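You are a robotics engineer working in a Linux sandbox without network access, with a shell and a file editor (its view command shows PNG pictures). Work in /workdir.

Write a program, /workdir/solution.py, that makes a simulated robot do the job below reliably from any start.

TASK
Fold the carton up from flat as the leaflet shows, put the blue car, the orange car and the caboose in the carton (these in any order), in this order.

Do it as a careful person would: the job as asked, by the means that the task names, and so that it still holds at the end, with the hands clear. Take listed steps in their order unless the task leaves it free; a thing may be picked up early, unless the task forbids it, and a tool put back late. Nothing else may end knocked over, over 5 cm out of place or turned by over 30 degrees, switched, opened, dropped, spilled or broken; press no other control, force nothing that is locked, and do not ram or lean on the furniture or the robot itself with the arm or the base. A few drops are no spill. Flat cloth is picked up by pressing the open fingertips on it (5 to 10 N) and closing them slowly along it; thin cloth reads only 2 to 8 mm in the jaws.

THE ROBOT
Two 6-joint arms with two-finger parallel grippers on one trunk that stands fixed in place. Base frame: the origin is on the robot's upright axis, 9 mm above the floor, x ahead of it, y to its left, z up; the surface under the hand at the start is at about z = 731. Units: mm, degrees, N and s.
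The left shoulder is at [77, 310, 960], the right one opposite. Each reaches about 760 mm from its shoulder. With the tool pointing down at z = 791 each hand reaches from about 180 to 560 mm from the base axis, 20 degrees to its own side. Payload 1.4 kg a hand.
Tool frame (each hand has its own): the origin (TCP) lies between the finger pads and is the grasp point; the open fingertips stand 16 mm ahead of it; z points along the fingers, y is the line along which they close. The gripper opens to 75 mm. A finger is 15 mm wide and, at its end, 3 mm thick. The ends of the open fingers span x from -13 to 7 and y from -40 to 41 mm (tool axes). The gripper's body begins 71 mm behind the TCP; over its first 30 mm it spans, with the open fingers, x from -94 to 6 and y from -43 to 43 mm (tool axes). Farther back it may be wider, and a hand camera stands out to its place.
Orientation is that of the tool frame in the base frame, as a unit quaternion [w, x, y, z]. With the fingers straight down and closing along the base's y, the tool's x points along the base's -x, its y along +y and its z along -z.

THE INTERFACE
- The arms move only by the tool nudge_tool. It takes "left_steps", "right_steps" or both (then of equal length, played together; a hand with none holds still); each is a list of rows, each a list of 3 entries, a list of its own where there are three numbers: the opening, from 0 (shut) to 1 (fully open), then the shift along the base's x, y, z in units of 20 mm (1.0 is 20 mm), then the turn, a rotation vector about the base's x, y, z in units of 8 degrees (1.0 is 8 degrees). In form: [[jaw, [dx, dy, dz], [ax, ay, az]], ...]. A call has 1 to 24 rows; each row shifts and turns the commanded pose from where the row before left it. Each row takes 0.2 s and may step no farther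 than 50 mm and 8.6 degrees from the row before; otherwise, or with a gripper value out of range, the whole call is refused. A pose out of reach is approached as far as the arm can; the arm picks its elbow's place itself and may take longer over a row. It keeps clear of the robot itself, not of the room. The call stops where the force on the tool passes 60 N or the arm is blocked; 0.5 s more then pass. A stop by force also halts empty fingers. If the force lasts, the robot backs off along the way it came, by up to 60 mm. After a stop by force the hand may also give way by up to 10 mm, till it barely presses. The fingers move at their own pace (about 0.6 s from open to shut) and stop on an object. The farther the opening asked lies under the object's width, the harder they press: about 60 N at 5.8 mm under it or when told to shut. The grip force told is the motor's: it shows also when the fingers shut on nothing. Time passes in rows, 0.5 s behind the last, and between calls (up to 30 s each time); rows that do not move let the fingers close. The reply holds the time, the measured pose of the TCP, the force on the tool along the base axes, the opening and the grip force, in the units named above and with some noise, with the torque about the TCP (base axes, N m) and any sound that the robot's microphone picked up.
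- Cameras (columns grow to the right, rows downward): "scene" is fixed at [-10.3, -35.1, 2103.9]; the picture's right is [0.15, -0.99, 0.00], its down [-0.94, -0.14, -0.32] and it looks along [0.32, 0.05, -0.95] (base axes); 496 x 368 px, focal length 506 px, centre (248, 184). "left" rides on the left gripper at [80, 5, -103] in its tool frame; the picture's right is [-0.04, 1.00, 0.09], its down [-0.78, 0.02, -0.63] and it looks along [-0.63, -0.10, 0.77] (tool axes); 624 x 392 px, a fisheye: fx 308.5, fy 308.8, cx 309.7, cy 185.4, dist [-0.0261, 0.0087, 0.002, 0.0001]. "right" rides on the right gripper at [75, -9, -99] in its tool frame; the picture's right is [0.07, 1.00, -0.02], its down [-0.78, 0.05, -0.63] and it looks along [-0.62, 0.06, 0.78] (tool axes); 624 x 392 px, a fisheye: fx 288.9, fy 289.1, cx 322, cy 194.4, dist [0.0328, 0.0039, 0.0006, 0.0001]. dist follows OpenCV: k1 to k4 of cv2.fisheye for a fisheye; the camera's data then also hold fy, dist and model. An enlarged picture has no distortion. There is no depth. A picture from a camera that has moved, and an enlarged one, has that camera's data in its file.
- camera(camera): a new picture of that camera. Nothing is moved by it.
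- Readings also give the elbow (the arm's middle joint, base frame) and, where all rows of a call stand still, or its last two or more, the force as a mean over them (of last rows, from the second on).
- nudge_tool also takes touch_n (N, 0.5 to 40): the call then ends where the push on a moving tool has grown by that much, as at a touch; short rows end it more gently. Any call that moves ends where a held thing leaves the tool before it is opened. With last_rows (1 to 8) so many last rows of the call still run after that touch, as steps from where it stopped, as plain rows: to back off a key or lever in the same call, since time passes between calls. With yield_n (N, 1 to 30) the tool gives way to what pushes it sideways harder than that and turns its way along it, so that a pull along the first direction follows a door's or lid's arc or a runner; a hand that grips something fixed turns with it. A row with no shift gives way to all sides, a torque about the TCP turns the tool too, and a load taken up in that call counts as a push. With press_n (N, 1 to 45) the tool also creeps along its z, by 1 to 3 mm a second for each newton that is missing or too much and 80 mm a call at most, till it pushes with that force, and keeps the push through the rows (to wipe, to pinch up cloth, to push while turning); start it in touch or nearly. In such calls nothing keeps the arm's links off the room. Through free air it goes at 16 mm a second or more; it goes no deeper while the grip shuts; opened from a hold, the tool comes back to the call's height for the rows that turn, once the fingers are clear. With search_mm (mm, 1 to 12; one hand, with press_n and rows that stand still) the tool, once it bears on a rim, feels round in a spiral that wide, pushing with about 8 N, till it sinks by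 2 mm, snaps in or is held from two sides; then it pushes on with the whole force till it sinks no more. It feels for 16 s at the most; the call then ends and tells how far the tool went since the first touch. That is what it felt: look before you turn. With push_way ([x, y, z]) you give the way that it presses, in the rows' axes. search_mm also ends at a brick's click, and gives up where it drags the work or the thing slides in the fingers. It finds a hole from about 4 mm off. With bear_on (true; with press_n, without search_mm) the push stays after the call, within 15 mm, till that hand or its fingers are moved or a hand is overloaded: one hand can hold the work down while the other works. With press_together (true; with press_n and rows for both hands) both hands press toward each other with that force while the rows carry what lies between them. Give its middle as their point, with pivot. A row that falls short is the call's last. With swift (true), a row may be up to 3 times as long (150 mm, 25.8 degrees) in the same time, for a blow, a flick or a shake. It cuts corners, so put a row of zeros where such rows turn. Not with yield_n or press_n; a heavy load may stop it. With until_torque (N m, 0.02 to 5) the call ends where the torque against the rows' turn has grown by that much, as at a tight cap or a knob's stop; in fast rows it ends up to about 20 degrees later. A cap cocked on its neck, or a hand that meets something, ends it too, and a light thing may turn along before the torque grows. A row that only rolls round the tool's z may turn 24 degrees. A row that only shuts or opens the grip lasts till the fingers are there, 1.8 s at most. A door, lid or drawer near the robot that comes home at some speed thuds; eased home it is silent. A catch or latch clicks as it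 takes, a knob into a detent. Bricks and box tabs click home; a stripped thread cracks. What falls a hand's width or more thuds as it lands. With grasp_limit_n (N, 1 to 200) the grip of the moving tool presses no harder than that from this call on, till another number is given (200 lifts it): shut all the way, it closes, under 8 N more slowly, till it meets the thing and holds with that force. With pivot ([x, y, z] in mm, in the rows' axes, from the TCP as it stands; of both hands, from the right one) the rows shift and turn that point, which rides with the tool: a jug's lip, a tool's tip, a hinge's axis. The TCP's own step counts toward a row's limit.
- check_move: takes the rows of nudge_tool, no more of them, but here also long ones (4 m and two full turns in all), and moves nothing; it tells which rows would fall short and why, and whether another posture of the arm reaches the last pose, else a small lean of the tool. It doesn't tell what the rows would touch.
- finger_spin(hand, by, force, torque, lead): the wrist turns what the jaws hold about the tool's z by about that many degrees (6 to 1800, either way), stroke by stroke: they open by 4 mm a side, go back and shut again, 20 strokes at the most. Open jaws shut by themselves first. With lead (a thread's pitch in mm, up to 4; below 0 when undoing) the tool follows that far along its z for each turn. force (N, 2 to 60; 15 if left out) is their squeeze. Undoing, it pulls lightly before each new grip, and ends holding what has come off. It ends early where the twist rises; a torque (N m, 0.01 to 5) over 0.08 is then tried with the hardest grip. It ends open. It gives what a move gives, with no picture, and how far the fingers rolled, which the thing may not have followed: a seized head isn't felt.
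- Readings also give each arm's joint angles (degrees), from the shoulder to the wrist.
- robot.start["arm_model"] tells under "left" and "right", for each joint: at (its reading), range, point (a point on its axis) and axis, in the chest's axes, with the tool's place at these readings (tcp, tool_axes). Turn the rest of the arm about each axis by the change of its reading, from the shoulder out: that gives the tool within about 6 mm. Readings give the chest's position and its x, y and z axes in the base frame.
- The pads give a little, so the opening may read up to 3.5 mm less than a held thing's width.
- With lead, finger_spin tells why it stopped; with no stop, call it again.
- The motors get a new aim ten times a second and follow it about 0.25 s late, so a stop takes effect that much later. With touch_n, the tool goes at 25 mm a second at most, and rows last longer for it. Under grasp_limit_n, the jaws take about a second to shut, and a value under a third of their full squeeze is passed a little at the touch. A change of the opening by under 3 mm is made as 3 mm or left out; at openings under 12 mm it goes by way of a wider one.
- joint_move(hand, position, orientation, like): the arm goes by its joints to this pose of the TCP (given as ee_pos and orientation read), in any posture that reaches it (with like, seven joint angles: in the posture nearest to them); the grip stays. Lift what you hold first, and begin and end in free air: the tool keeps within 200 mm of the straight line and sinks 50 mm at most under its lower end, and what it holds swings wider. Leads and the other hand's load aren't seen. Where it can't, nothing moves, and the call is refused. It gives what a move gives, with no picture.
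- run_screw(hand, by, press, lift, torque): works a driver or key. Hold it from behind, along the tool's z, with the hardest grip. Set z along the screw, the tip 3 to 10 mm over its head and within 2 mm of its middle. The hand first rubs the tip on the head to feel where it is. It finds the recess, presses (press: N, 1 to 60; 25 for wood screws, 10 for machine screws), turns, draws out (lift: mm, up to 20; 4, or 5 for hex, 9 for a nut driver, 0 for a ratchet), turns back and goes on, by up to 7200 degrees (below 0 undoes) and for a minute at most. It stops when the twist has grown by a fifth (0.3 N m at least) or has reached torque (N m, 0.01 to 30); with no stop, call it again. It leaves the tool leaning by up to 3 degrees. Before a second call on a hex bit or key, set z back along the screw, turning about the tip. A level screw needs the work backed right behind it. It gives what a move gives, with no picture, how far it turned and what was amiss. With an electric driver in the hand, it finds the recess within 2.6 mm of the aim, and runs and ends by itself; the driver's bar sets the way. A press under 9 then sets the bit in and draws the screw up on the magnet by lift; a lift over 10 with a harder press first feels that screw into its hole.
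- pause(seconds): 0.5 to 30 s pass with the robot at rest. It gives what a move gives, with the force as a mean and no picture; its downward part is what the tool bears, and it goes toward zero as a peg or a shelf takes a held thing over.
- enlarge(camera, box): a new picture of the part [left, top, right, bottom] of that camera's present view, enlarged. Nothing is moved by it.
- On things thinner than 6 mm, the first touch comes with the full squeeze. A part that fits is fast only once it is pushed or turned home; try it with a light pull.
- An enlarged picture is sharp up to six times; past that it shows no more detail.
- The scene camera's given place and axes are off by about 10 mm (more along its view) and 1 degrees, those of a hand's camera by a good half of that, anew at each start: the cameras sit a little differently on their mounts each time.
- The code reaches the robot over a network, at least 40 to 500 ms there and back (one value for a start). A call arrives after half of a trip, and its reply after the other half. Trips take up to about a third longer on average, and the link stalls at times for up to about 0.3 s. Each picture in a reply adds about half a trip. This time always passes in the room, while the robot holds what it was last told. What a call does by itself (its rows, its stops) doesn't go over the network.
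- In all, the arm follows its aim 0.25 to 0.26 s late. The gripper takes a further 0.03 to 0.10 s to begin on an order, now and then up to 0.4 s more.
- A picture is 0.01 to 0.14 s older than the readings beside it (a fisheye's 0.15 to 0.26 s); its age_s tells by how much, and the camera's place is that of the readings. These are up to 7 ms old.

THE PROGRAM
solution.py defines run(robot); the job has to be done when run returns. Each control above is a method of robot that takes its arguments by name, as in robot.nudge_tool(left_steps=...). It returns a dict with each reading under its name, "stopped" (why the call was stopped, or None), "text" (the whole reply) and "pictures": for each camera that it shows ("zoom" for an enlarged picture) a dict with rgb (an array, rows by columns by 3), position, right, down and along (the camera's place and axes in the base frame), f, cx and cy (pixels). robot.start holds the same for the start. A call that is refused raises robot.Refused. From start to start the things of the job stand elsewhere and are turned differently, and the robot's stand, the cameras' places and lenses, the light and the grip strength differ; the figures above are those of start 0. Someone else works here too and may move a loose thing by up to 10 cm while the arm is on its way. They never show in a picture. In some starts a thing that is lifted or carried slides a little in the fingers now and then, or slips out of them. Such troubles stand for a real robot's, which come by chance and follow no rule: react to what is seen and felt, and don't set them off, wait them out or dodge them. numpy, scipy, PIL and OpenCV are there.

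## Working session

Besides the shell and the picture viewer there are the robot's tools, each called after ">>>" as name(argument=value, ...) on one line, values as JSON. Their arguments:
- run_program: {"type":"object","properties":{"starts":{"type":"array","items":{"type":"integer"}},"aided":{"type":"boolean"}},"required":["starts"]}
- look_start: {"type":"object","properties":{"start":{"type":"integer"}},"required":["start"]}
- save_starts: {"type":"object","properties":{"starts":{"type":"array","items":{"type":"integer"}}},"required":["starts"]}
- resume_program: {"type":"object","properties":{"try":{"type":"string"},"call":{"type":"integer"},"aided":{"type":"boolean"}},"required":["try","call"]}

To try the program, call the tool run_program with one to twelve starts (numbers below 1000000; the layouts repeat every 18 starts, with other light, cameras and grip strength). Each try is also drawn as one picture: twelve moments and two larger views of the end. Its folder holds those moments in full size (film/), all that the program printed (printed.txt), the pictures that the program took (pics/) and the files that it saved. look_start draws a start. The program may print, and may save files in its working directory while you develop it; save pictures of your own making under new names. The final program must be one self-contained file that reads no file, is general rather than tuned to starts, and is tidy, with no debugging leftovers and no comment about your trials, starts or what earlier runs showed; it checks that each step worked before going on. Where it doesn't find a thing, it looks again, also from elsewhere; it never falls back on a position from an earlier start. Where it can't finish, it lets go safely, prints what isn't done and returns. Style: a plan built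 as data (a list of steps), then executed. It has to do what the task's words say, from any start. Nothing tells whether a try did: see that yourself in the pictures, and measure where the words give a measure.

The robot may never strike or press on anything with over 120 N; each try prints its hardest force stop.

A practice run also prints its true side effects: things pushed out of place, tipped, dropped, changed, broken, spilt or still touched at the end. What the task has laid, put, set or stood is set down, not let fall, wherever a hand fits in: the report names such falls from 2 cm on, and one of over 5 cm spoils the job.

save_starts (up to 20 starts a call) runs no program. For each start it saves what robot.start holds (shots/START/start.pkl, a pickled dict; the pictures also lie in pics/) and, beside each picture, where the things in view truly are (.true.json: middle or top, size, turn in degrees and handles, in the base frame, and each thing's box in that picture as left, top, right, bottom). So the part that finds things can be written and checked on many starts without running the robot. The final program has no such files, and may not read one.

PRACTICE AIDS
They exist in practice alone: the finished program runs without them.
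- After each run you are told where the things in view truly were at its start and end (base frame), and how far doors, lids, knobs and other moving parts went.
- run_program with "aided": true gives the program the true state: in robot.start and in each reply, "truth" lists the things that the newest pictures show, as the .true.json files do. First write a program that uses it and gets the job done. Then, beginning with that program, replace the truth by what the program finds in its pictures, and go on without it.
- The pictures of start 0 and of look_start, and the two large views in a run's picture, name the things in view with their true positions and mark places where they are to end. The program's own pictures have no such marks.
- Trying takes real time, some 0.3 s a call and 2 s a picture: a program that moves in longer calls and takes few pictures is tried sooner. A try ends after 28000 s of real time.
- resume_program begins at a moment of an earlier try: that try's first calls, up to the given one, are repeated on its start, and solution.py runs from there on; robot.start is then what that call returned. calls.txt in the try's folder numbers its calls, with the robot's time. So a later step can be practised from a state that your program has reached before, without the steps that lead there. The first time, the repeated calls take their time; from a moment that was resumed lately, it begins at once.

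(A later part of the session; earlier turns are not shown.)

>>> run_program(starts=[7], aided=true)

```text
start 7: the program crashed; ended at 34 s after 19 calls; force stops 0; side effects: none; picture: runs/021_start7/film.png
truly, at the start (base frame, mm): carton middle [374.0, 164.0, 757.0], turned -85.0 degrees; blue car middle [480.0, -115.0, 780.0], turned 42.0 degrees; carton inside top [378.0, 165.0, 759.0], turned -85.0 degrees; orange car middle [344.0, -164.0, 781.0], turned 82.0 degrees; caboose middle [494.0, 480.0, 781.0], turned -152.0 degrees; stock box kit board middle [372.0, 167.0, 751.0], turned -89.0 degrees; carton left outer wall middle [362.0, 305.0, 757.0], turned to 0.0 degrees (shut 90.0, open 0.0); carton front wall middle [262.0, 155.0, 757.0], turned to -0.0 degrees (shut 90.0, open 0.0); carton left front ear middle [252.0, 299.0, 757.0], turned to 0.0 degrees (shut 90.0, open 0.0); carton left wall top middle [360.0, 339.0, 757.0], turned to -0.0 degrees (shut 90.0, open 0.0); carton right front ear middle [275.0, 11.0, 757.0], turned to 0.0 degrees (shut 90.0, open 0.0); carton left inner wall middle [357.0, 372.0, 757.0], turned to -0.0 degrees (shut 90.0, open 0.0); carton back wall middle [486.0, 173.0, 757.0], turned to -0.0 degrees (shut 90.0, open 0.0); carton right inner wall middle [391.0, -44.0, 757.0], turned to -0.0 degrees (shut 90.0, open 0.0); carton right wall top middle [388.0, -11.0, 757.0], turned to -0.0 degrees (shut 90.0, open 0.0); carton left back ear middle [473.0, 317.0, 757.0], turned to 0.0 degrees (shut 90.0, open 0.0)
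truly, at the end (base frame, mm): carton middle [378.0, 164.0, 757.0], turned -86.0 degrees; blue car middle [480.0, -115.0, 780.0], turned 42.0 degrees; carton inside top [382.0, 165.0, 759.0], turned -86.0 degrees; orange car middle [344.0, -164.0, 781.0], turned 82.0 degrees; caboose middle [494.0, 480.0, 781.0], turned -152.0 degrees; carton front wall middle [266.0, 156.0, 757.0], turned to 0.0 degrees (shut 90.0, open 0.0); carton right outer wall middle [389.0, 23.0, 757.0], turned to 0.0 degrees (shut 90.0, open 0.0); stock box kit board middle [372.0, 167.0, 751.0], turned -89.0 degrees; carton right wall top middle [391.0, -10.0, 757.0], turned to 0.0 degrees (shut 90.0, open 0.0); carton back wall middle [489.0, 173.0, 757.0], turned to 0.0 degrees (shut 90.0, open 0.0); carton right back ear middle [499.0, 29.0, 757.0], turned to 0.0 degrees (shut 90.0, open 0.0); carton left front ear middle [256.0, 300.0, 757.0], turned to 0.0 degrees (shut 90.0, open 0.0); carton right inner wall middle [394.0, -44.0, 757.0], turned to 0.0 degrees (shut 90.0, open 0.0); carton right front ear middle [278.0, 12.0, 757.0], turned to 0.0 degrees (shut 90.0, open 0.0); carton left outer wall middle [366.0, 306.0, 757.0], turned to 0.0 degrees (shut 90.0, open 0.0); carton left wall top middle [364.0, 339.0, 757.0], turned to 0.0 degrees (shut 90.0, open 0.0)
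truly, parts that move: carton left outer wall turns from 90 (shut) to 0 (open) degrees: 0 at the start, 0 to 0 on the way, 0 at the end; carton front wall turns from 90 (shut) to 0 (open) degrees: -0 at the start, -0 to -0 on the way, 0 at the end; carton left front ear turns from 90 (shut) to 0 (open) degrees: 0 at the start, 0 to 0 on the way, 0 at the end; carton left wall top turns from 90 (shut) to 0 (open) degrees: -0 at the start, -0 to -0 on the way, 0 at the end; carton right front ear turns from 90 (shut) to 0 (open) degrees: 0 at the start, 0 to 0 on the way, 0 at the end; carton left inner wall turns from 90 (shut) to 0 (open) degrees: -0 at the start, -0 to -0 on the way, -0 at the end; carton back wall turns from 90 (shut) to 0 (open) degrees: -0 at the start, -0 to -0 on the way, 0 at the end; carton right inner wall turns from 90 (shut) to 0 (open) degrees: -0 at the start, -0 to -0 on the way, 0 at the end
N8 z 6.9>4.0 Fz7:[-148.8   15.8    1.5] [3 tip-138/2.7 c4 F-4/3]
  ! right hand out of reach, approached as far as the arm can: row 1 (row 1: the arm can't take that pose from this posture; short by 4.0 mm and 0.0 degrees)
Traceback (most recent call last):
  File "solution.py", line 174, in run
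    b.mv(g,(W(20,-70,25),Rd,0),(W(20,-70,10),)); land(b,g)
    ~~~~^^^^^^^^^^^^^^^^^^^^^^^^^^^^^^^^^^^^^^^
  File "solution.py", line 80, in mv
    def mv(s,h,*wps,**kw): return s.go(**{h:list(wps)},**kw)
                                  ~~~~^^^^^^^^^^^^^^^^^^^^^^
  File "solution.py", line 75, in go
    if 'out of reach' in s.last['text']: raise RuntimeError('short')
                                         ^^^^^^^^^^^^^^^^^^^^^^^^^^^
RuntimeError: short
```

```bash
cd /workdir && ls -la . dev tools runs && cat dev/kin.py dev/lib0.py dev/ff.py dev/c7.py
```

```text
.:
total 52
drwxr-xr-x  9 agent agent 4096 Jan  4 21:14 .
drwxr-xr-x 22 root  root  4096 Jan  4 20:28 ..
drwxr-xr-x  2 agent agent 4096 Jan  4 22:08 dev
drwxr-xr-x  2 agent agent 4096 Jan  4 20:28 pics
drwxr-xr-x 21 agent agent 4096 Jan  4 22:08 runs
drwxr-xr-x 40 agent agent 4096 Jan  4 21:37 shots
-rw-r--r--  1 agent agent 9857 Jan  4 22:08 solution.py
drwxr-xr-x  3 agent agent 4096 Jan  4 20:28 start0
drwxr-xr-x  2 agent agent 4096 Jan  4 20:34 tmp
drwxr-xr-x  2 agent agent 4096 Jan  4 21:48 tools

dev:
total 60
drwxr-xr-x 2 agent agent 4096 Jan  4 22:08 .
drwxr-xr-x 9 agent agent 4096 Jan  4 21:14 ..
-rw-r--r-- 1 agent agent 3185 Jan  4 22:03 c7.py
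-rw-r--r-- 1 agent agent  986 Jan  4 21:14 e1.py
-rw-r--r-- 1 agent agent  743 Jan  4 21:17 e2.py
-rw-r--r-- 1 agent agent 1263 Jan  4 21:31 e3.py
-rw-r--r-- 1 agent agent 1944 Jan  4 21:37 e4.py
-rw-r--r-- 1 agent agent 1903 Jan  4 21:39 e5.py
-rw-r--r-- 1 agent agent 1462 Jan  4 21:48 e6.py
-rw-r--r-- 1 agent agent 3412 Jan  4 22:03 e7.py
-rw-r--r-- 1 agent agent 1045 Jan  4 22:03 e8.py
-rw-r--r-- 1 agent agent 1242 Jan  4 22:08 e9.py
-rw-r--r-- 1 agent agent  323 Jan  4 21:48 ff.py
-rw-r--r-- 1 agent agent 1232 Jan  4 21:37 kin.py
-rw-r--r-- 1 agent agent 3875 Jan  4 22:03 lib0.py

runs:
total 84
drwxr-xr-x 21 agent agent 4096 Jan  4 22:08 .
drwxr-xr-x  9 agent agent 4096 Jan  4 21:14 ..
drwxr-xr-x  4 agent agent 4096 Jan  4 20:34 002_start0
drwxr-xr-x  4 agent agent 4096 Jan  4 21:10 003_start7
drwxr-xr-x  4 agent agent 4096 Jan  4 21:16 004_start7
drwxr-xr-x  4 agent agent 4096 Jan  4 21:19 005_start7
drwxr-xr-x  4 agent agent 4096 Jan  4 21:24 006_start7
drwxr-xr-x  4 agent agent 4096 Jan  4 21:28 007_start7
drwxr-xr-x  4 agent agent 4096 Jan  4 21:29 008_start7
drwxr-xr-x  4 agent agent 4096 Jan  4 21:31 009_start7
drwxr-xr-x  4 agent agent 4096 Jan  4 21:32 010_start7
drwxr-xr-x  4 agent agent 4096 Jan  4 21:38 012_start7
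drwxr-xr-x  4 agent agent 4096 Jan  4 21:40 013_start7
drwxr-xr-x  4 agent agent 4096 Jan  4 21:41 014_start13
drwxr-xr-x  4 agent agent 4096 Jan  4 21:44 015_start13
drwxr-xr-x  4 agent agent 4096 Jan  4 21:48 016_start13
drwxr-xr-x  4 agent agent 4096 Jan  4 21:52 017_start13
drwxr-xr-x  4 agent agent 4096 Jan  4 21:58 018_start7
drwxr-xr-x  4 agent agent 4096 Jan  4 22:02 019_start7
drwxr-xr-x  4 agent agent 4096 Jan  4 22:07 020_start7
drwxr-xr-x  4 agent agent 4096 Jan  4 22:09 021_start7

tools:
total 24
drwxr-xr-x 2 agent agent 4096 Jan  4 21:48 .
drwxr-xr-x 9 agent agent 4096 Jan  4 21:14 ..
-rw-r--r-- 1 agent agent  638 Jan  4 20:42 lay.py
-rw-r--r-- 1 agent agent  469 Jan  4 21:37 lay2.py
-rw-r--r-- 1 agent agent  664 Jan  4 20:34 mont.py
-rw-r--r-- 1 agent agent  550 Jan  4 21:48 stiff.py
import numpy as np
from scipy.spatial.transform import Rotation as Rot
A=np.array
def rod(a,t):
    K=A([[0,-a[2],a[1]],[a[2],0,-a[0]],[-a[1],a[0],0]]); return np.eye(3)+np.sin(t)*K+(1-np.cos(t))*K@K
IDX=[0,1,3,4,5,6]
class Arm:
    def __init__(s,m,chest):
        s.q0=np.radians(A(m['at'])[IDX]); s.rng=np.radians(A(m['range'])[IDX]); s.pt=A(m['point'])[IDX]+chest
        s.ax=A(m['axis'])[IDX]; s.ax/=np.linalg.norm(s.ax,axis=1)[:,None]; s.tcp=A(m['tcp'])+chest; s.R0=Rot.from_matrix(A(m['tool_axes']).T).as_matrix()
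    def fk(s,q):
        R=np.eye(3); t=np.zeros(3); P=[];X=[]
        for i in range(6):
            P.append(R@s.pt[i]+t); X.append(R@s.ax[i])
            Ri=rod(s.ax[i],q[i]-s.q0[i]); t=t+R@(s.pt[i]-Ri@s.pt[i]); R=R@Ri
        return R@s.tcp+t,R@s.R0,A(P),A(X)
    def jac(s,q):
        p,R,P,X=s.fk(q); return np.vstack([np.cross(X,p-P).T,X.T])
    def ik(s,p,R,q):
        q=q.copy()
        for i in range(40):
            p1,R1,P,X=s.fk(q); e=np.r_[p-p1,200*Rot.from_matrix(R@R1.T).as_rotvec()]
            if np.abs(e).max()<1e-3: break
            J=np.vstack([np.cross(X,p1-P).T,200*X.T]); d=J.T@np.linalg.solve(J@J.T+25*np.eye(6),e); q+=d*min(1,0.4/np.abs(d).max())
        return q,np.abs(e).max()
import numpy as np, time, pickle
from scipy.spatial.transform import Rotation as Rot
A=np.array; np.set_printoptions(suppress=True)
def unit(v): v=A(v,float); return v/np.linalg.norm(v)
def q2R(q): return Rot.from_quat([q[1],q[2],q[3],q[0]]).as_matrix()
def tool(z,x):
    z=unit(z); x=A(x,float); x=unit(x-z*(x@z)); return np.column_stack([x,np.cross(z,x),z])
def proj(p,X):
    d=np.array(X)-p['position']; z=d@p['along']
    return p['cx']+p['f']*(d@p['right'])/z, p['cy']+p['f']*(d@p['down'])/z, z
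TIP=A([0,0,16.])
UP=A([0,0,1.])
sin=lambda a:np.sin(np.radians(a)); cos=lambda a:np.cos(np.radians(a))
class Bot:
    def __init__(s,robot):
        s.r=robot; s.last=robot.start; s.cmd={}; s.jaw={}
        s.sc=robot.start['pictures'].get('scene') or robot.camera(camera='scene')['pictures']['scene']
        s.T={}; s.log=[]
        for h in('left','right'):
            s.sync(h); s.jaw[h]=min(1,max(0,s.last[h+'_gripper_width']/75))
        s.note(robot.start)
    def note(s,r):
        for t in r.get('truth',[]): s.T[t['name']]=t
    def pose(s,h):
        R=q2R(s.last[h+'_orientation']); return A(s.last[h+'_ee_pos'])+R@TIP,R
    def sync(s,h): s.cmd[h]=s.pose(h)
    def rows(s,h,wps,v,w):
        out=[]; p,R=s.cmd[h]; j=s.jaw[h]
        for wp in wps:
            p1=p if wp[0] is None else A(wp[0],float); R1=R if len(wp)<2 or wp[1] is None else wp[1]
            if len(wp)>2: j=wp[2]
            rv=Rot.from_matrix(R1@R.T).as_rotvec()
            n=max(1,int(np.ceil(max(np.linalg.norm(p1-p)/v,np.degrees(np.linalg.norm(rv))/w)-1e-6)))
            Ra=R
            for i in range(n):
                Rb=Rot.from_rotvec(rv/n).as_matrix()@Ra
                out.append([float(j),(((p1-p)/n-(Rb-Ra)@TIP)/20).tolist(),(np.degrees(rv)/n/8).tolist()]); Ra=Rb
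            p,R=p1,R1
        s.cmd[h]=(p,R); s.jaw[h]=j
        return out
    def go(s,left=None,right=None,v=25,w=7,**kw):
        rows={h:s.rows(h,x,v,w) for h,x in(('left',left),('right',right)) if x}
        n=max(map(len,rows.values()))
        for h in rows: rows[h]+=[[float(s.jaw[h]),[0,0,0],[0,0,0]]]*(n-len(rows[h]))
        for i in range(0,n,24):
            s.last=s.r.nudge_tool(**{h+'_steps':x[i:i+24] for h,x in rows.items()},**kw); s.note(s.last)
            if i+24>=n and not s.last['stopped']: s.log.append(({h:s.cmd[h] for h in s.cmd},{k:v for k,v in s.last.items() if k not in('pictures','text','truth')},list(rows))); pickle.dump((s.r.start.get('arm_model'),s.log),open('log.pkl','wb'))
            ex=[l for l in s.last['text'].split('\n') if not l.startswith(('time_s','stops so far','stopped in row','left_','right_','chest','left joints allow','right joints allow'))]
            if ex: print('  !',' | '.join(ex)[:260])
            if 'out of reach' in s.last['text']: raise RuntimeError('short')
            if s.last['stopped']:
                for h in rows: s.sync(h)
                break
        return s.last
    def mv(s,h,*wps,**kw): return s.go(**{h:list(wps)},**kw)
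    def show(s,tag,h):
        p,R=s.pose(h); c=s.T['carton']
        ang=' '.join(''.join(w[0] for w in n.split()[1:])+'=%d'%t['now'] for n,t in sorted(s.T.items()) if n.startswith('carton') and 'now' in t and abs(t['now'])>0.5)
        print(tag,h[0],s.loc(p).round(1),'lag',(s.F.T@(p-s.cmd[h][0])).round(1),'F',(s.F.T@s.last[h+'_wrist_force']).round(0),'c',[int(x) for x in c['centre']],int(c['yaw']),c['tilt'],ang)
    def frame(s):
        c=s.T['carton']; a=c['yaw']+90
        s.F=A([[cos(a),-sin(a),0],[sin(a),cos(a),0],[0,0,1]]); s.O=A([*c['centre'][:2],c['foot_top_z'][0]])
    def W(s,x,y,z): return s.O+s.F@A([x,y,z],float)
    def loc(s,p): return s.F.T@(p-s.O)
    def R(s,z,x): return s.F@tool(z,x)
    def zoom(s,X,mm=120):
        u,v,z=proj(s.sc,X); h=mm*s.sc['f']/z
        r=s.r.enlarge(camera='scene',box=[max(0,u-h*1.35),max(0,v-h),min(496,u+h*1.35),min(368,v+h)]); s.note(r)
KJ=A([350,350,350,17,14,11.5])
def ff(b,h,p,R,F,at=np.zeros(3)):
    arm=Arm(b.r.start['arm_model'][h],A([0,0,960.])); q=np.radians(A(b.last[h+'_joint angles'])[IDX])
    q,_=arm.ik(p-R@TIP,R,q); J=arm.jac(q); J[:3]/=1000
    tau=J.T@np.r_[F,np.cross(R@(TIP+at)/1000,F)]
    p1,R1,_,_=arm.fk(q+tau/KJ); return p1+R1@TIP,R1
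X,Y,Z=np.eye(3)
def rot(a,deg): return rod(A(a,float),np.radians(deg))
def fpos(b,h,at):
    p,R=b.pose(h); return b.loc(p+R@at)
def aim(b,h,pt,R,at,F=(0,0,0)):
    Rw=b.F@R
    return ff(b,h,b.W(*pt)-Rw@at,Rw,b.F@A(F,float),at)
def sh(b,t,h,at):
    c=b.T['carton']
    ang=' '.join(''.join(w[0] for w in n.split()[1:])+'=%d'%t['now'] for n,t in sorted(b.T.items()) if n.startswith('carton') and 'now' in t and abs(t['now'])>0.9)
    print(t,fpos(b,h,at).round(1),'c',b.loc(A(c['centre'])).round(0),int(c['yaw']),ang)
def land(b,h,zmax=7):
    for k in range(6):
        p,R=b.cmd[h]
        r=b.mv(h,(p-16*UP,),v=1,touch_n=6)
        if r['stopped']: b.cmd[h]=(A([p[0],p[1],r[h+'_ee_pos'][2]+(R@TIP)[2]]),R)
        if r['stopped'] and b.loc(b.pose(h)[0])[2]<zmax: break
def hold(b,h,x,y,lean):
    s=1 if h=='left' else -1
    R=b.R([0,-s*sin(lean),-cos(lean)],[-1,0,0])
    b.mv(h,(b.W(x,y,120),R,0),(b.W(x,y,10),))
    land(b,h); b.mv(h,ff(b,h,*b.pose(h),-30*UP),v=3); b.show('hold',h)
def wall(b,h,sx,y,tilt,side):
    s=1 if h=='left' else -1
    n=-sx*X
    R=rot(X,-s*side)@tool(n*sin(tilt)-Z*cos(tilt),s*Y)
    jaw=0.6
    at=A([0,-np.sign(R[:,1]@n)*37.5*jaw,0])
    P=lambda u,z:A([sx*u,y,z])
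    b.mv(h,(*aim(b,h,P(148,110),R,at),jaw),aim(b,h,P(148,12),R,at))
    e=fpos(b,h,at)[0]*sx-148; u=148-e*0.7
    b.mv(h,aim(b,h,P(u,9),R,at)); land(b,h); sh(b,'land',h,at)
    R=b.F.T@b.pose(h)[1]; u,y,z0=fpos(b,h,at); u*=sx
    b.mv(h,aim(b,h,P(u,z0+1),R,at)); b.show('relieve',h)
    b.mv(h,aim(b,h,P(143,z0+1),R,at,n*4),v=2); sh(b,'push4',h,at); b.show('',h)
    b.mv(h,aim(b,h,P(142,z0+1),R,at,n*9-Z*2),v=2); sh(b,'push9',h,at); b.show('',h)
    b.r.enlarge(camera=h,box=[160,100,460,290])
    z0+=1
    def arc(a,d,ft,fr):
        rad=-n*cos(a)+Z*sin(a); tan=n*sin(a)+Z*cos(a)
        p=P(81.5,z0)+61*rad+d*(n*sin(tilt)-Z*cos(tilt))
        if a>90-tilt: p=P(81.5,z0)+(61-d)*rad
        return aim(b,h,p,R,at,ft*tan-fr*rad)
    for a,ft in((2,2),(6,3),(12,4),(20,5),(35,6)):
        b.mv(h,arc(a,0,ft,9),v=1.5); sh(b,'a%d'%a,h,at)
        b.r.enlarge(camera=h,box=[160,100,460,290])
        if abs(fpos(b,h,at)[0])<120: raise SystemExit
    b.mv(h,aim(b,h,P(150,30),R,at),aim(b,h,P(150,z0+2),R,at),v=6); sh(b,'rel',h,at)
    b.mv(h,arc(12,12,0,7),arc(22,12,4,7),arc(35,12,5,5),arc(50,12,6,3),arc(65,12,7,1),v=4); sh(b,'65',h,at)
    b.mv(h,*[arc(a,14,7,0) for a in range(75,156,10)],v=5); sh(b,'155',h,at)
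    b.mv(h,*[arc(a,14,0,0) for a in range(140,55,-10)],aim(b,h,P(120,110),R,at),v=8); sh(b,'rel',h,at)
    b.zoom(b.W(0,0,30),170)
def ear(b,h,sx,sy,aw):
    R=tool([0,-sy*0.25,-1],[-1,0,0]); at=A([3,0,0])
    up=A([sx*cos(aw),0,sin(aw)]); inn=A([-sx*sin(aw),0,cos(aw)]); out=sy*Y
    def arc(e,ft=0,dz=0):
        p=A([sx*81.5,sy*107.5,1.5])+up*30+48*(out*cos(e)+inn*sin(e))+dz*Z
        return aim(b,h,p,R,at,ft*(inn*cos(e)-out*sin(e)))
    e0=-45 if sx<0 else -20
    b.mv(h,(*arc(e0,0,90),0),arc(e0))
    b.mv(h,*[arc(e,2.5) for e in range(0,91,15)],v=6); sh(b,'e90',h,at)
    b.mv(h,*[arc(e,2.5) for e in range(100,146,15)],v=6); sh(b,'e145',h,at)
    b.zoom(b.W(0,60,30),130)
    b.mv(h,*[arc(e,0) for e in range(130,50,-15)],arc(55,0,80),v=10); sh(b,'rel',h,at)
```

```bash
cd /workdir && cat dev/e6.py dev/e9.py; ls runs/021_start7 runs/021_start7/pics; cat tools/lay.py tools/mont.py
```

```text
def run(robot):
    b=Bot(robot); b.frame(); W=b.W
    tilt=28; h='right'
    Rl=b.F@rod(A([0,1.,0]),-np.radians(tilt))@tool([0,sin(15),-cos(15)],[0,-1,0])
    off=-Rl[:,1]*15
    P=lambda x,z:W(x,-92,z)+off
    b.mv('left',(W(-60,250,200),))
    b.mv(h,(P(-150,60),Rl,0.4),(P(-150,10),))
    Rr=b.R([-0.2,-sin(20),-cos(20)],[-1,0,0])
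    b.go(left=[(W(-20,5,60),Rr,0),(W(-20,5,10),)])
    b.mv('left',(W(-20,5,2),),(W(-20,5,2)+Rr[:,2]*25,),v=3); b.show('hold','left')
    def sh(t): b.show(t+str(b.loc(b.pose(h)[0]+b.pose(h)[1][:,1]*15).round(1)[::2]),h)
    b.mv(h,(P(-150,-7),),v=4)
    def at(a,d,ft,fr):
        x=-81.5-61*cos(a)-1.5*sin(a)+d*sin(tilt); z=1.5+61*sin(a)-1.5*cos(a)-d*cos(tilt)
        if a>90-tilt:
            r=61-d; x=-81.5-r*cos(a)-1.5*sin(a); z=1.5+r*sin(a)-1.5*cos(a)
        return ff(b,h,P(x,z),Rl,b.F@A([ft*sin(a)+fr*cos(a),0,ft*cos(a)-fr*sin(a)]),A([0,15,0]))
    b.mv(h,at(0,7,1,3),v=3); sh('x')
    for a in(15,30,45):
        b.mv(h,at(a-7,8,4,3),at(a,8,5,3),v=3); sh('a%d'%a)
    if b.T['carton front wall']['now']<25: return
    a0=45
    for a in (60,90,110,130,150):
        b.mv(h,*[at(x,12,7,0) for x in np.linspace(a0,a,8)],v=6); sh('a%d'%a)
        b.zoom(W(-20,0,30),200)
        a0=a*0.4
        b.mv(h,*[at(x,14,0,0) for x in np.linspace(a,a0,8)],v=8)
        b.last=robot.pause(seconds=3); b.note(b.last); sh('3s')
    b.last=robot.pause(seconds=30); b.note(b.last); b.show('30s','left')
    b.zoom(W(-20,0,30),200)
def run(robot):
    b=Bot(robot); b.frame(); W=b.W; h='left'; g='right'
    b.mv('left',(W(-60,250,200),))
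    tilt=10; n=X; jaw=0.6; y=15
    R=rot(X,-15)@tool(n*sin(tilt)-Z*cos(tilt),Y)
    at=A([5,-np.sign(R[:,1]@n)*37.5*jaw,0])
    P=lambda u,z:A([-u,y,z])
    Rd=b.R([-0.2,sin(25),-cos(25)],[-1,0,0])
    for N in(8,14,20,30):
        b.frame()
        b.mv(g,(W(20,-70,25),Rd,0),(W(20,-70,10),)); land(b,g)
        p,Rg=b.cmd[g]; p0=b.pose(g)[0]
        b.mv(g,ff(b,g,p,Rg,-N*UP),v=2); p1=b.pose(g)[0]; c0=A(b.T['carton']['centre'])
        s='N%d z %.1f>%.1f Fz%.0f:'%(N,b.loc(p0)[2],b.loc(p1)[2],b.last[g+'_wrist_force'][2])
        b.zoom(p1,25)
        b.mv(h,(*aim(b,h,P(147,30),R,at),jaw),aim(b,h,P(147,8),R,at)); land(b,h,5)
        z0=fpos(b,h,at)[2]+0.5; s+=str(fpos(b,h,at).round(1))
        for f in(3,6,9,12,15):
            b.mv(h,aim(b,h,P(143,z0),R,at,n*f-Z*1),v=2)
            d=(b.F.T@(A(b.T['carton']['centre'])-c0))[0]; F=b.F.T@b.last[h+'_wrist_force']; q=fpos(b,h,at)
            s+=' [%d tip%.0f/%.1f c%.0f F%.0f/%.0f]'%(f,q[0],q[2],d,F[0],F[2])
            if abs(d)>3 or q[0]>-130: break
        print(s)
        b.mv(h,aim(b,h,P(150,z0+1),R,at),aim(b,h,P(150,20),R,at),v=5)
        b.mv(g,(p,Rg),(p+15*UP,),v=5)
runs/021_start7:
calls.txt
film
film.png
log.pkl
pics
printed.txt
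solution.py

runs/021_start7/pics:
000_left.json
000_left.png
000_right.json
000_right.png
000_scene.json
000_scene.png
010_zoom.json
010_zoom.png
import json,pickle,numpy as np
for s in range(18):
    T={}
    for c in ['scene','left','right']:
        for t in json.load(open(f'shots/{s}/pics/000_{c}.true.json'))['things']: T[t['name']]=t
    st=pickle.load(open(f'shots/{s}/start.pkl','rb'))
    print('---',s, 'L',st['left_ee_pos'],'R',st['right_ee_pos'],'cam',st['pictures']['scene']['position'],st['pictures']['scene']['f'])
    for n,t in T.items():
        if 'size' in t and n!='carton inside': print('  ',n,t.get('centre'),t['size'],t['yaw'],t.get('tilt'),t.get('foot_top_z'))
    print('   now',[ (n[7:],t['now']) for n,t in T.items() if 'now' in t and abs(t['now'])>0.5])
import sys
from PIL import Image, ImageDraw
def mont(files,out,cols=2,scale=1.0,label=True):
    ims=[Image.open(f).convert('RGB') for f in files]
    w=int(max(i.width for i in ims)*scale);h=int(max(i.height for i in ims)*scale)
    rows=(len(ims)+cols-1)//cols
    M=Image.new('RGB',(w*cols,h*rows))
    for k,i in enumerate(ims):
        i=i.resize((int(i.width*scale),int(i.height*scale)),Image.LANCZOS)
        if label: ImageDraw.Draw(i).text((3,3),'/'.join(files[k].split('/')[-3:]),fill=(255,255,0))
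        M.paste(i,((k%cols)*w,(k//cols)*h))
    M.save(out)
if __name__=='__main__':
    mont(sys.argv[4:],sys.argv[1],int(sys.argv[2]),float(sys.argv[3]))
```

View /workdir/runs/021_start7/pics/010_zoom.png

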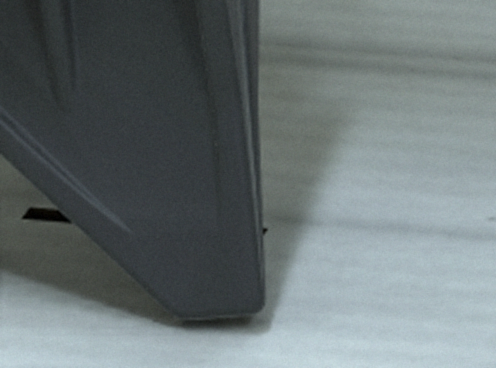

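View /workdir/start0/pics/000_scene.png

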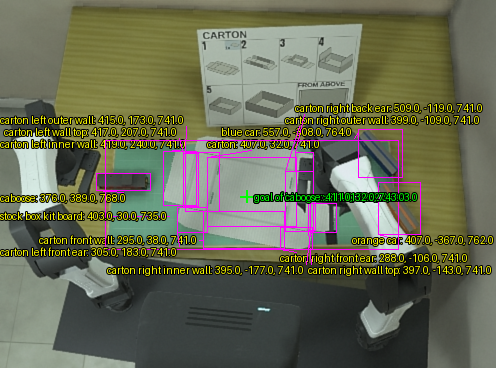

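```bash
cd /workdir && cat runs/021_start7/printed.txt | tail -30; python3 -c "
import json
for t in json.load(open('shots/0/pics/000_scene.true.json'))['things']: print(t)"
```

```text
N8 z 6.9>4.0 Fz7:[-148.8   15.8    1.5] [3 tip-138/2.7 c4 F-4/3]
  ! right hand out of reach, approached as far as the arm can: row 1 (row 1: the arm can't take that pose from this posture; short by 4.0 mm and 0.0 degrees)
Traceback (most recent call last):
  File "solution.py", line 174, in run
    b.mv(g,(W(20,-70,25),Rd,0),(W(20,-70,10),)); land(b,g)
    ~~~~^^^^^^^^^^^^^^^^^^^^^^^^^^^^^^^^^^^^^^^
  File "solution.py", line 80, in mv
    def mv(s,h,*wps,**kw): return s.go(**{h:list(wps)},**kw)
                                  ~~~~^^^^^^^^^^^^^^^^^^^^^^
  File "solution.py", line 75, in go
    if 'out of reach' in s.last['text']: raise RuntimeError('short')
                                         ^^^^^^^^^^^^^^^^^^^^^^^^^^^
RuntimeError: short
{'name': 'carton', 'centre': [407.0, 32.0, 741.0], 'size': [221.0, 163.0, 3.0], 'yaw': -93.0, 'tilt': 0, 'foot_top_z': [740.0, 743.0], 'box': [207, 157, 296, 226]}
{'name': 'blue car', 'centre': [557.0, -308.0, 764.0], 'size': [152.0, 36.0, 44.0], 'yaw': -135.0, 'tilt': 0, 'foot_top_z': [742.0, 786.0], 'box': [358, 129, 402, 177]}
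{'name': 'carton inside', 'top': [411.0, 32.0, 743.0], 'size': [177.0, 136.0], 'yaw': -93.0}
{'name': 'orange car', 'centre': [407.0, -367.0, 762.0], 'size': [152.0, 36.0, 46.0], 'yaw': 41.0, 'tilt': 5, 'foot_top_z': [732.0, 792.0], 'box': [378, 182, 420, 234]}
{'name': 'caboose', 'centre': [376.0, 389.0, 768.0], 'size': [147.0, 39.0, 51.0], 'yaw': -83.0, 'tilt': 0, 'foot_top_z': [743.0, 794.0], 'box': [96, 173, 150, 190]}
{'name': 'carton right front ear', 'centre': [288.0, -106.0, 741.0], 'handles': [[290.0, -139.0, 741.0]], 'moves': 'turns', 'axis': [-1.0, 0.06, 0.0], 'pivot': [288.0, -69.0, 741.0], 'now': -0.0, 'shut_open': [90.0, 0.0], 'box': [280, 227, 312, 249]}
{'name': 'carton right wall top', 'centre': [397.0, -143.0, 741.0], 'moves': 'turns', 'axis': [-1.0, 0.06, 0.0], 'pivot': [397.0, -140.0, 741.0], 'now': 0.0, 'shut_open': [90.0, 0.0], 'box': [308, 200, 315, 230]}
{'name': 'carton right inner wall', 'centre': [395.0, -177.0, 741.0], 'handles': [[393.0, -199.0, 741.0]], 'moves': 'turns', 'axis': [-1.0, 0.06, 0.0], 'pivot': [397.0, -146.0, 741.0], 'now': 0.0, 'shut_open': [90.0, 0.0], 'box': [310, 203, 336, 232]}
{'name': 'carton right outer wall', 'centre': [399.0, -109.0, 741.0], 'moves': 'turns', 'axis': [-1.0, 0.06, 0.0], 'pivot': [401.0, -79.0, 741.0], 'now': 0.0, 'shut_open': [90.0, 0.0], 'box': [285, 171, 313, 231]}
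{'name': 'carton front wall', 'centre': [295.0, 38.0, 741.0], 'moves': 'turns', 'axis': [0.06, 1.0, 0.0], 'pivot': [326.0, 37.0, 741.0], 'now': -0.0, 'shut_open': [90.0, 0.0], 'box': [203, 211, 284, 248]}
{'name': 'carton left inner wall', 'centre': [419.0, 240.0, 741.0], 'handles': [[421.0, 262.0, 741.0]], 'moves': 'turns', 'axis': [1.0, -0.06, 0.0], 'pivot': [417.0, 210.0, 741.0], 'now': 0.0, 'shut_open': [90.0, 0.0], 'box': [163, 151, 196, 205]}
{'name': 'carton right back ear', 'centre': [509.0, -119.0, 741.0], 'handles': [[503.0, -151.0, 741.0]], 'moves': 'turns', 'axis': [-1.0, 0.06, 0.0], 'pivot': [513.0, -82.0, 741.0], 'now': -0.0, 'shut_open': [90.0, 0.0], 'box': [295, 152, 313, 171]}
{'name': 'stock box kit board', 'centre': [403.0, 30.0, 735.0], 'size': [800.0, 310.0, 9.0], 'yaw': -82.0, 'tilt': 0, 'foot_top_z': [731.0, 740.0], 'box': [105, 140, 398, 249]}
{'name': 'carton left front ear', 'centre': [305.0, 183.0, 741.0], 'handles': [[311.0, 215.0, 741.0]], 'moves': 'turns', 'axis': [1.0, -0.06, 0.0], 'pivot': [301.0, 146.0, 741.0], 'now': -0.0, 'shut_open': [90.0, 0.0], 'box': [177, 207, 207, 232]}
{'name': 'carton left wall top', 'centre': [417.0, 207.0, 741.0], 'moves': 'turns', 'axis': [1.0, -0.06, 0.0], 'pivot': [417.0, 203.0, 741.0], 'now': -0.0, 'shut_open': [90.0, 0.0], 'box': [183, 153, 198, 206]}
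{'name': 'carton left outer wall', 'centre': [415.0, 173.0, 741.0], 'moves': 'turns', 'axis': [1.0, -0.06, 0.0], 'pivot': [413.0, 142.0, 741.0], 'now': 0.0, 'shut_open': [90.0, 0.0], 'box': [185, 152, 219, 211]}
```

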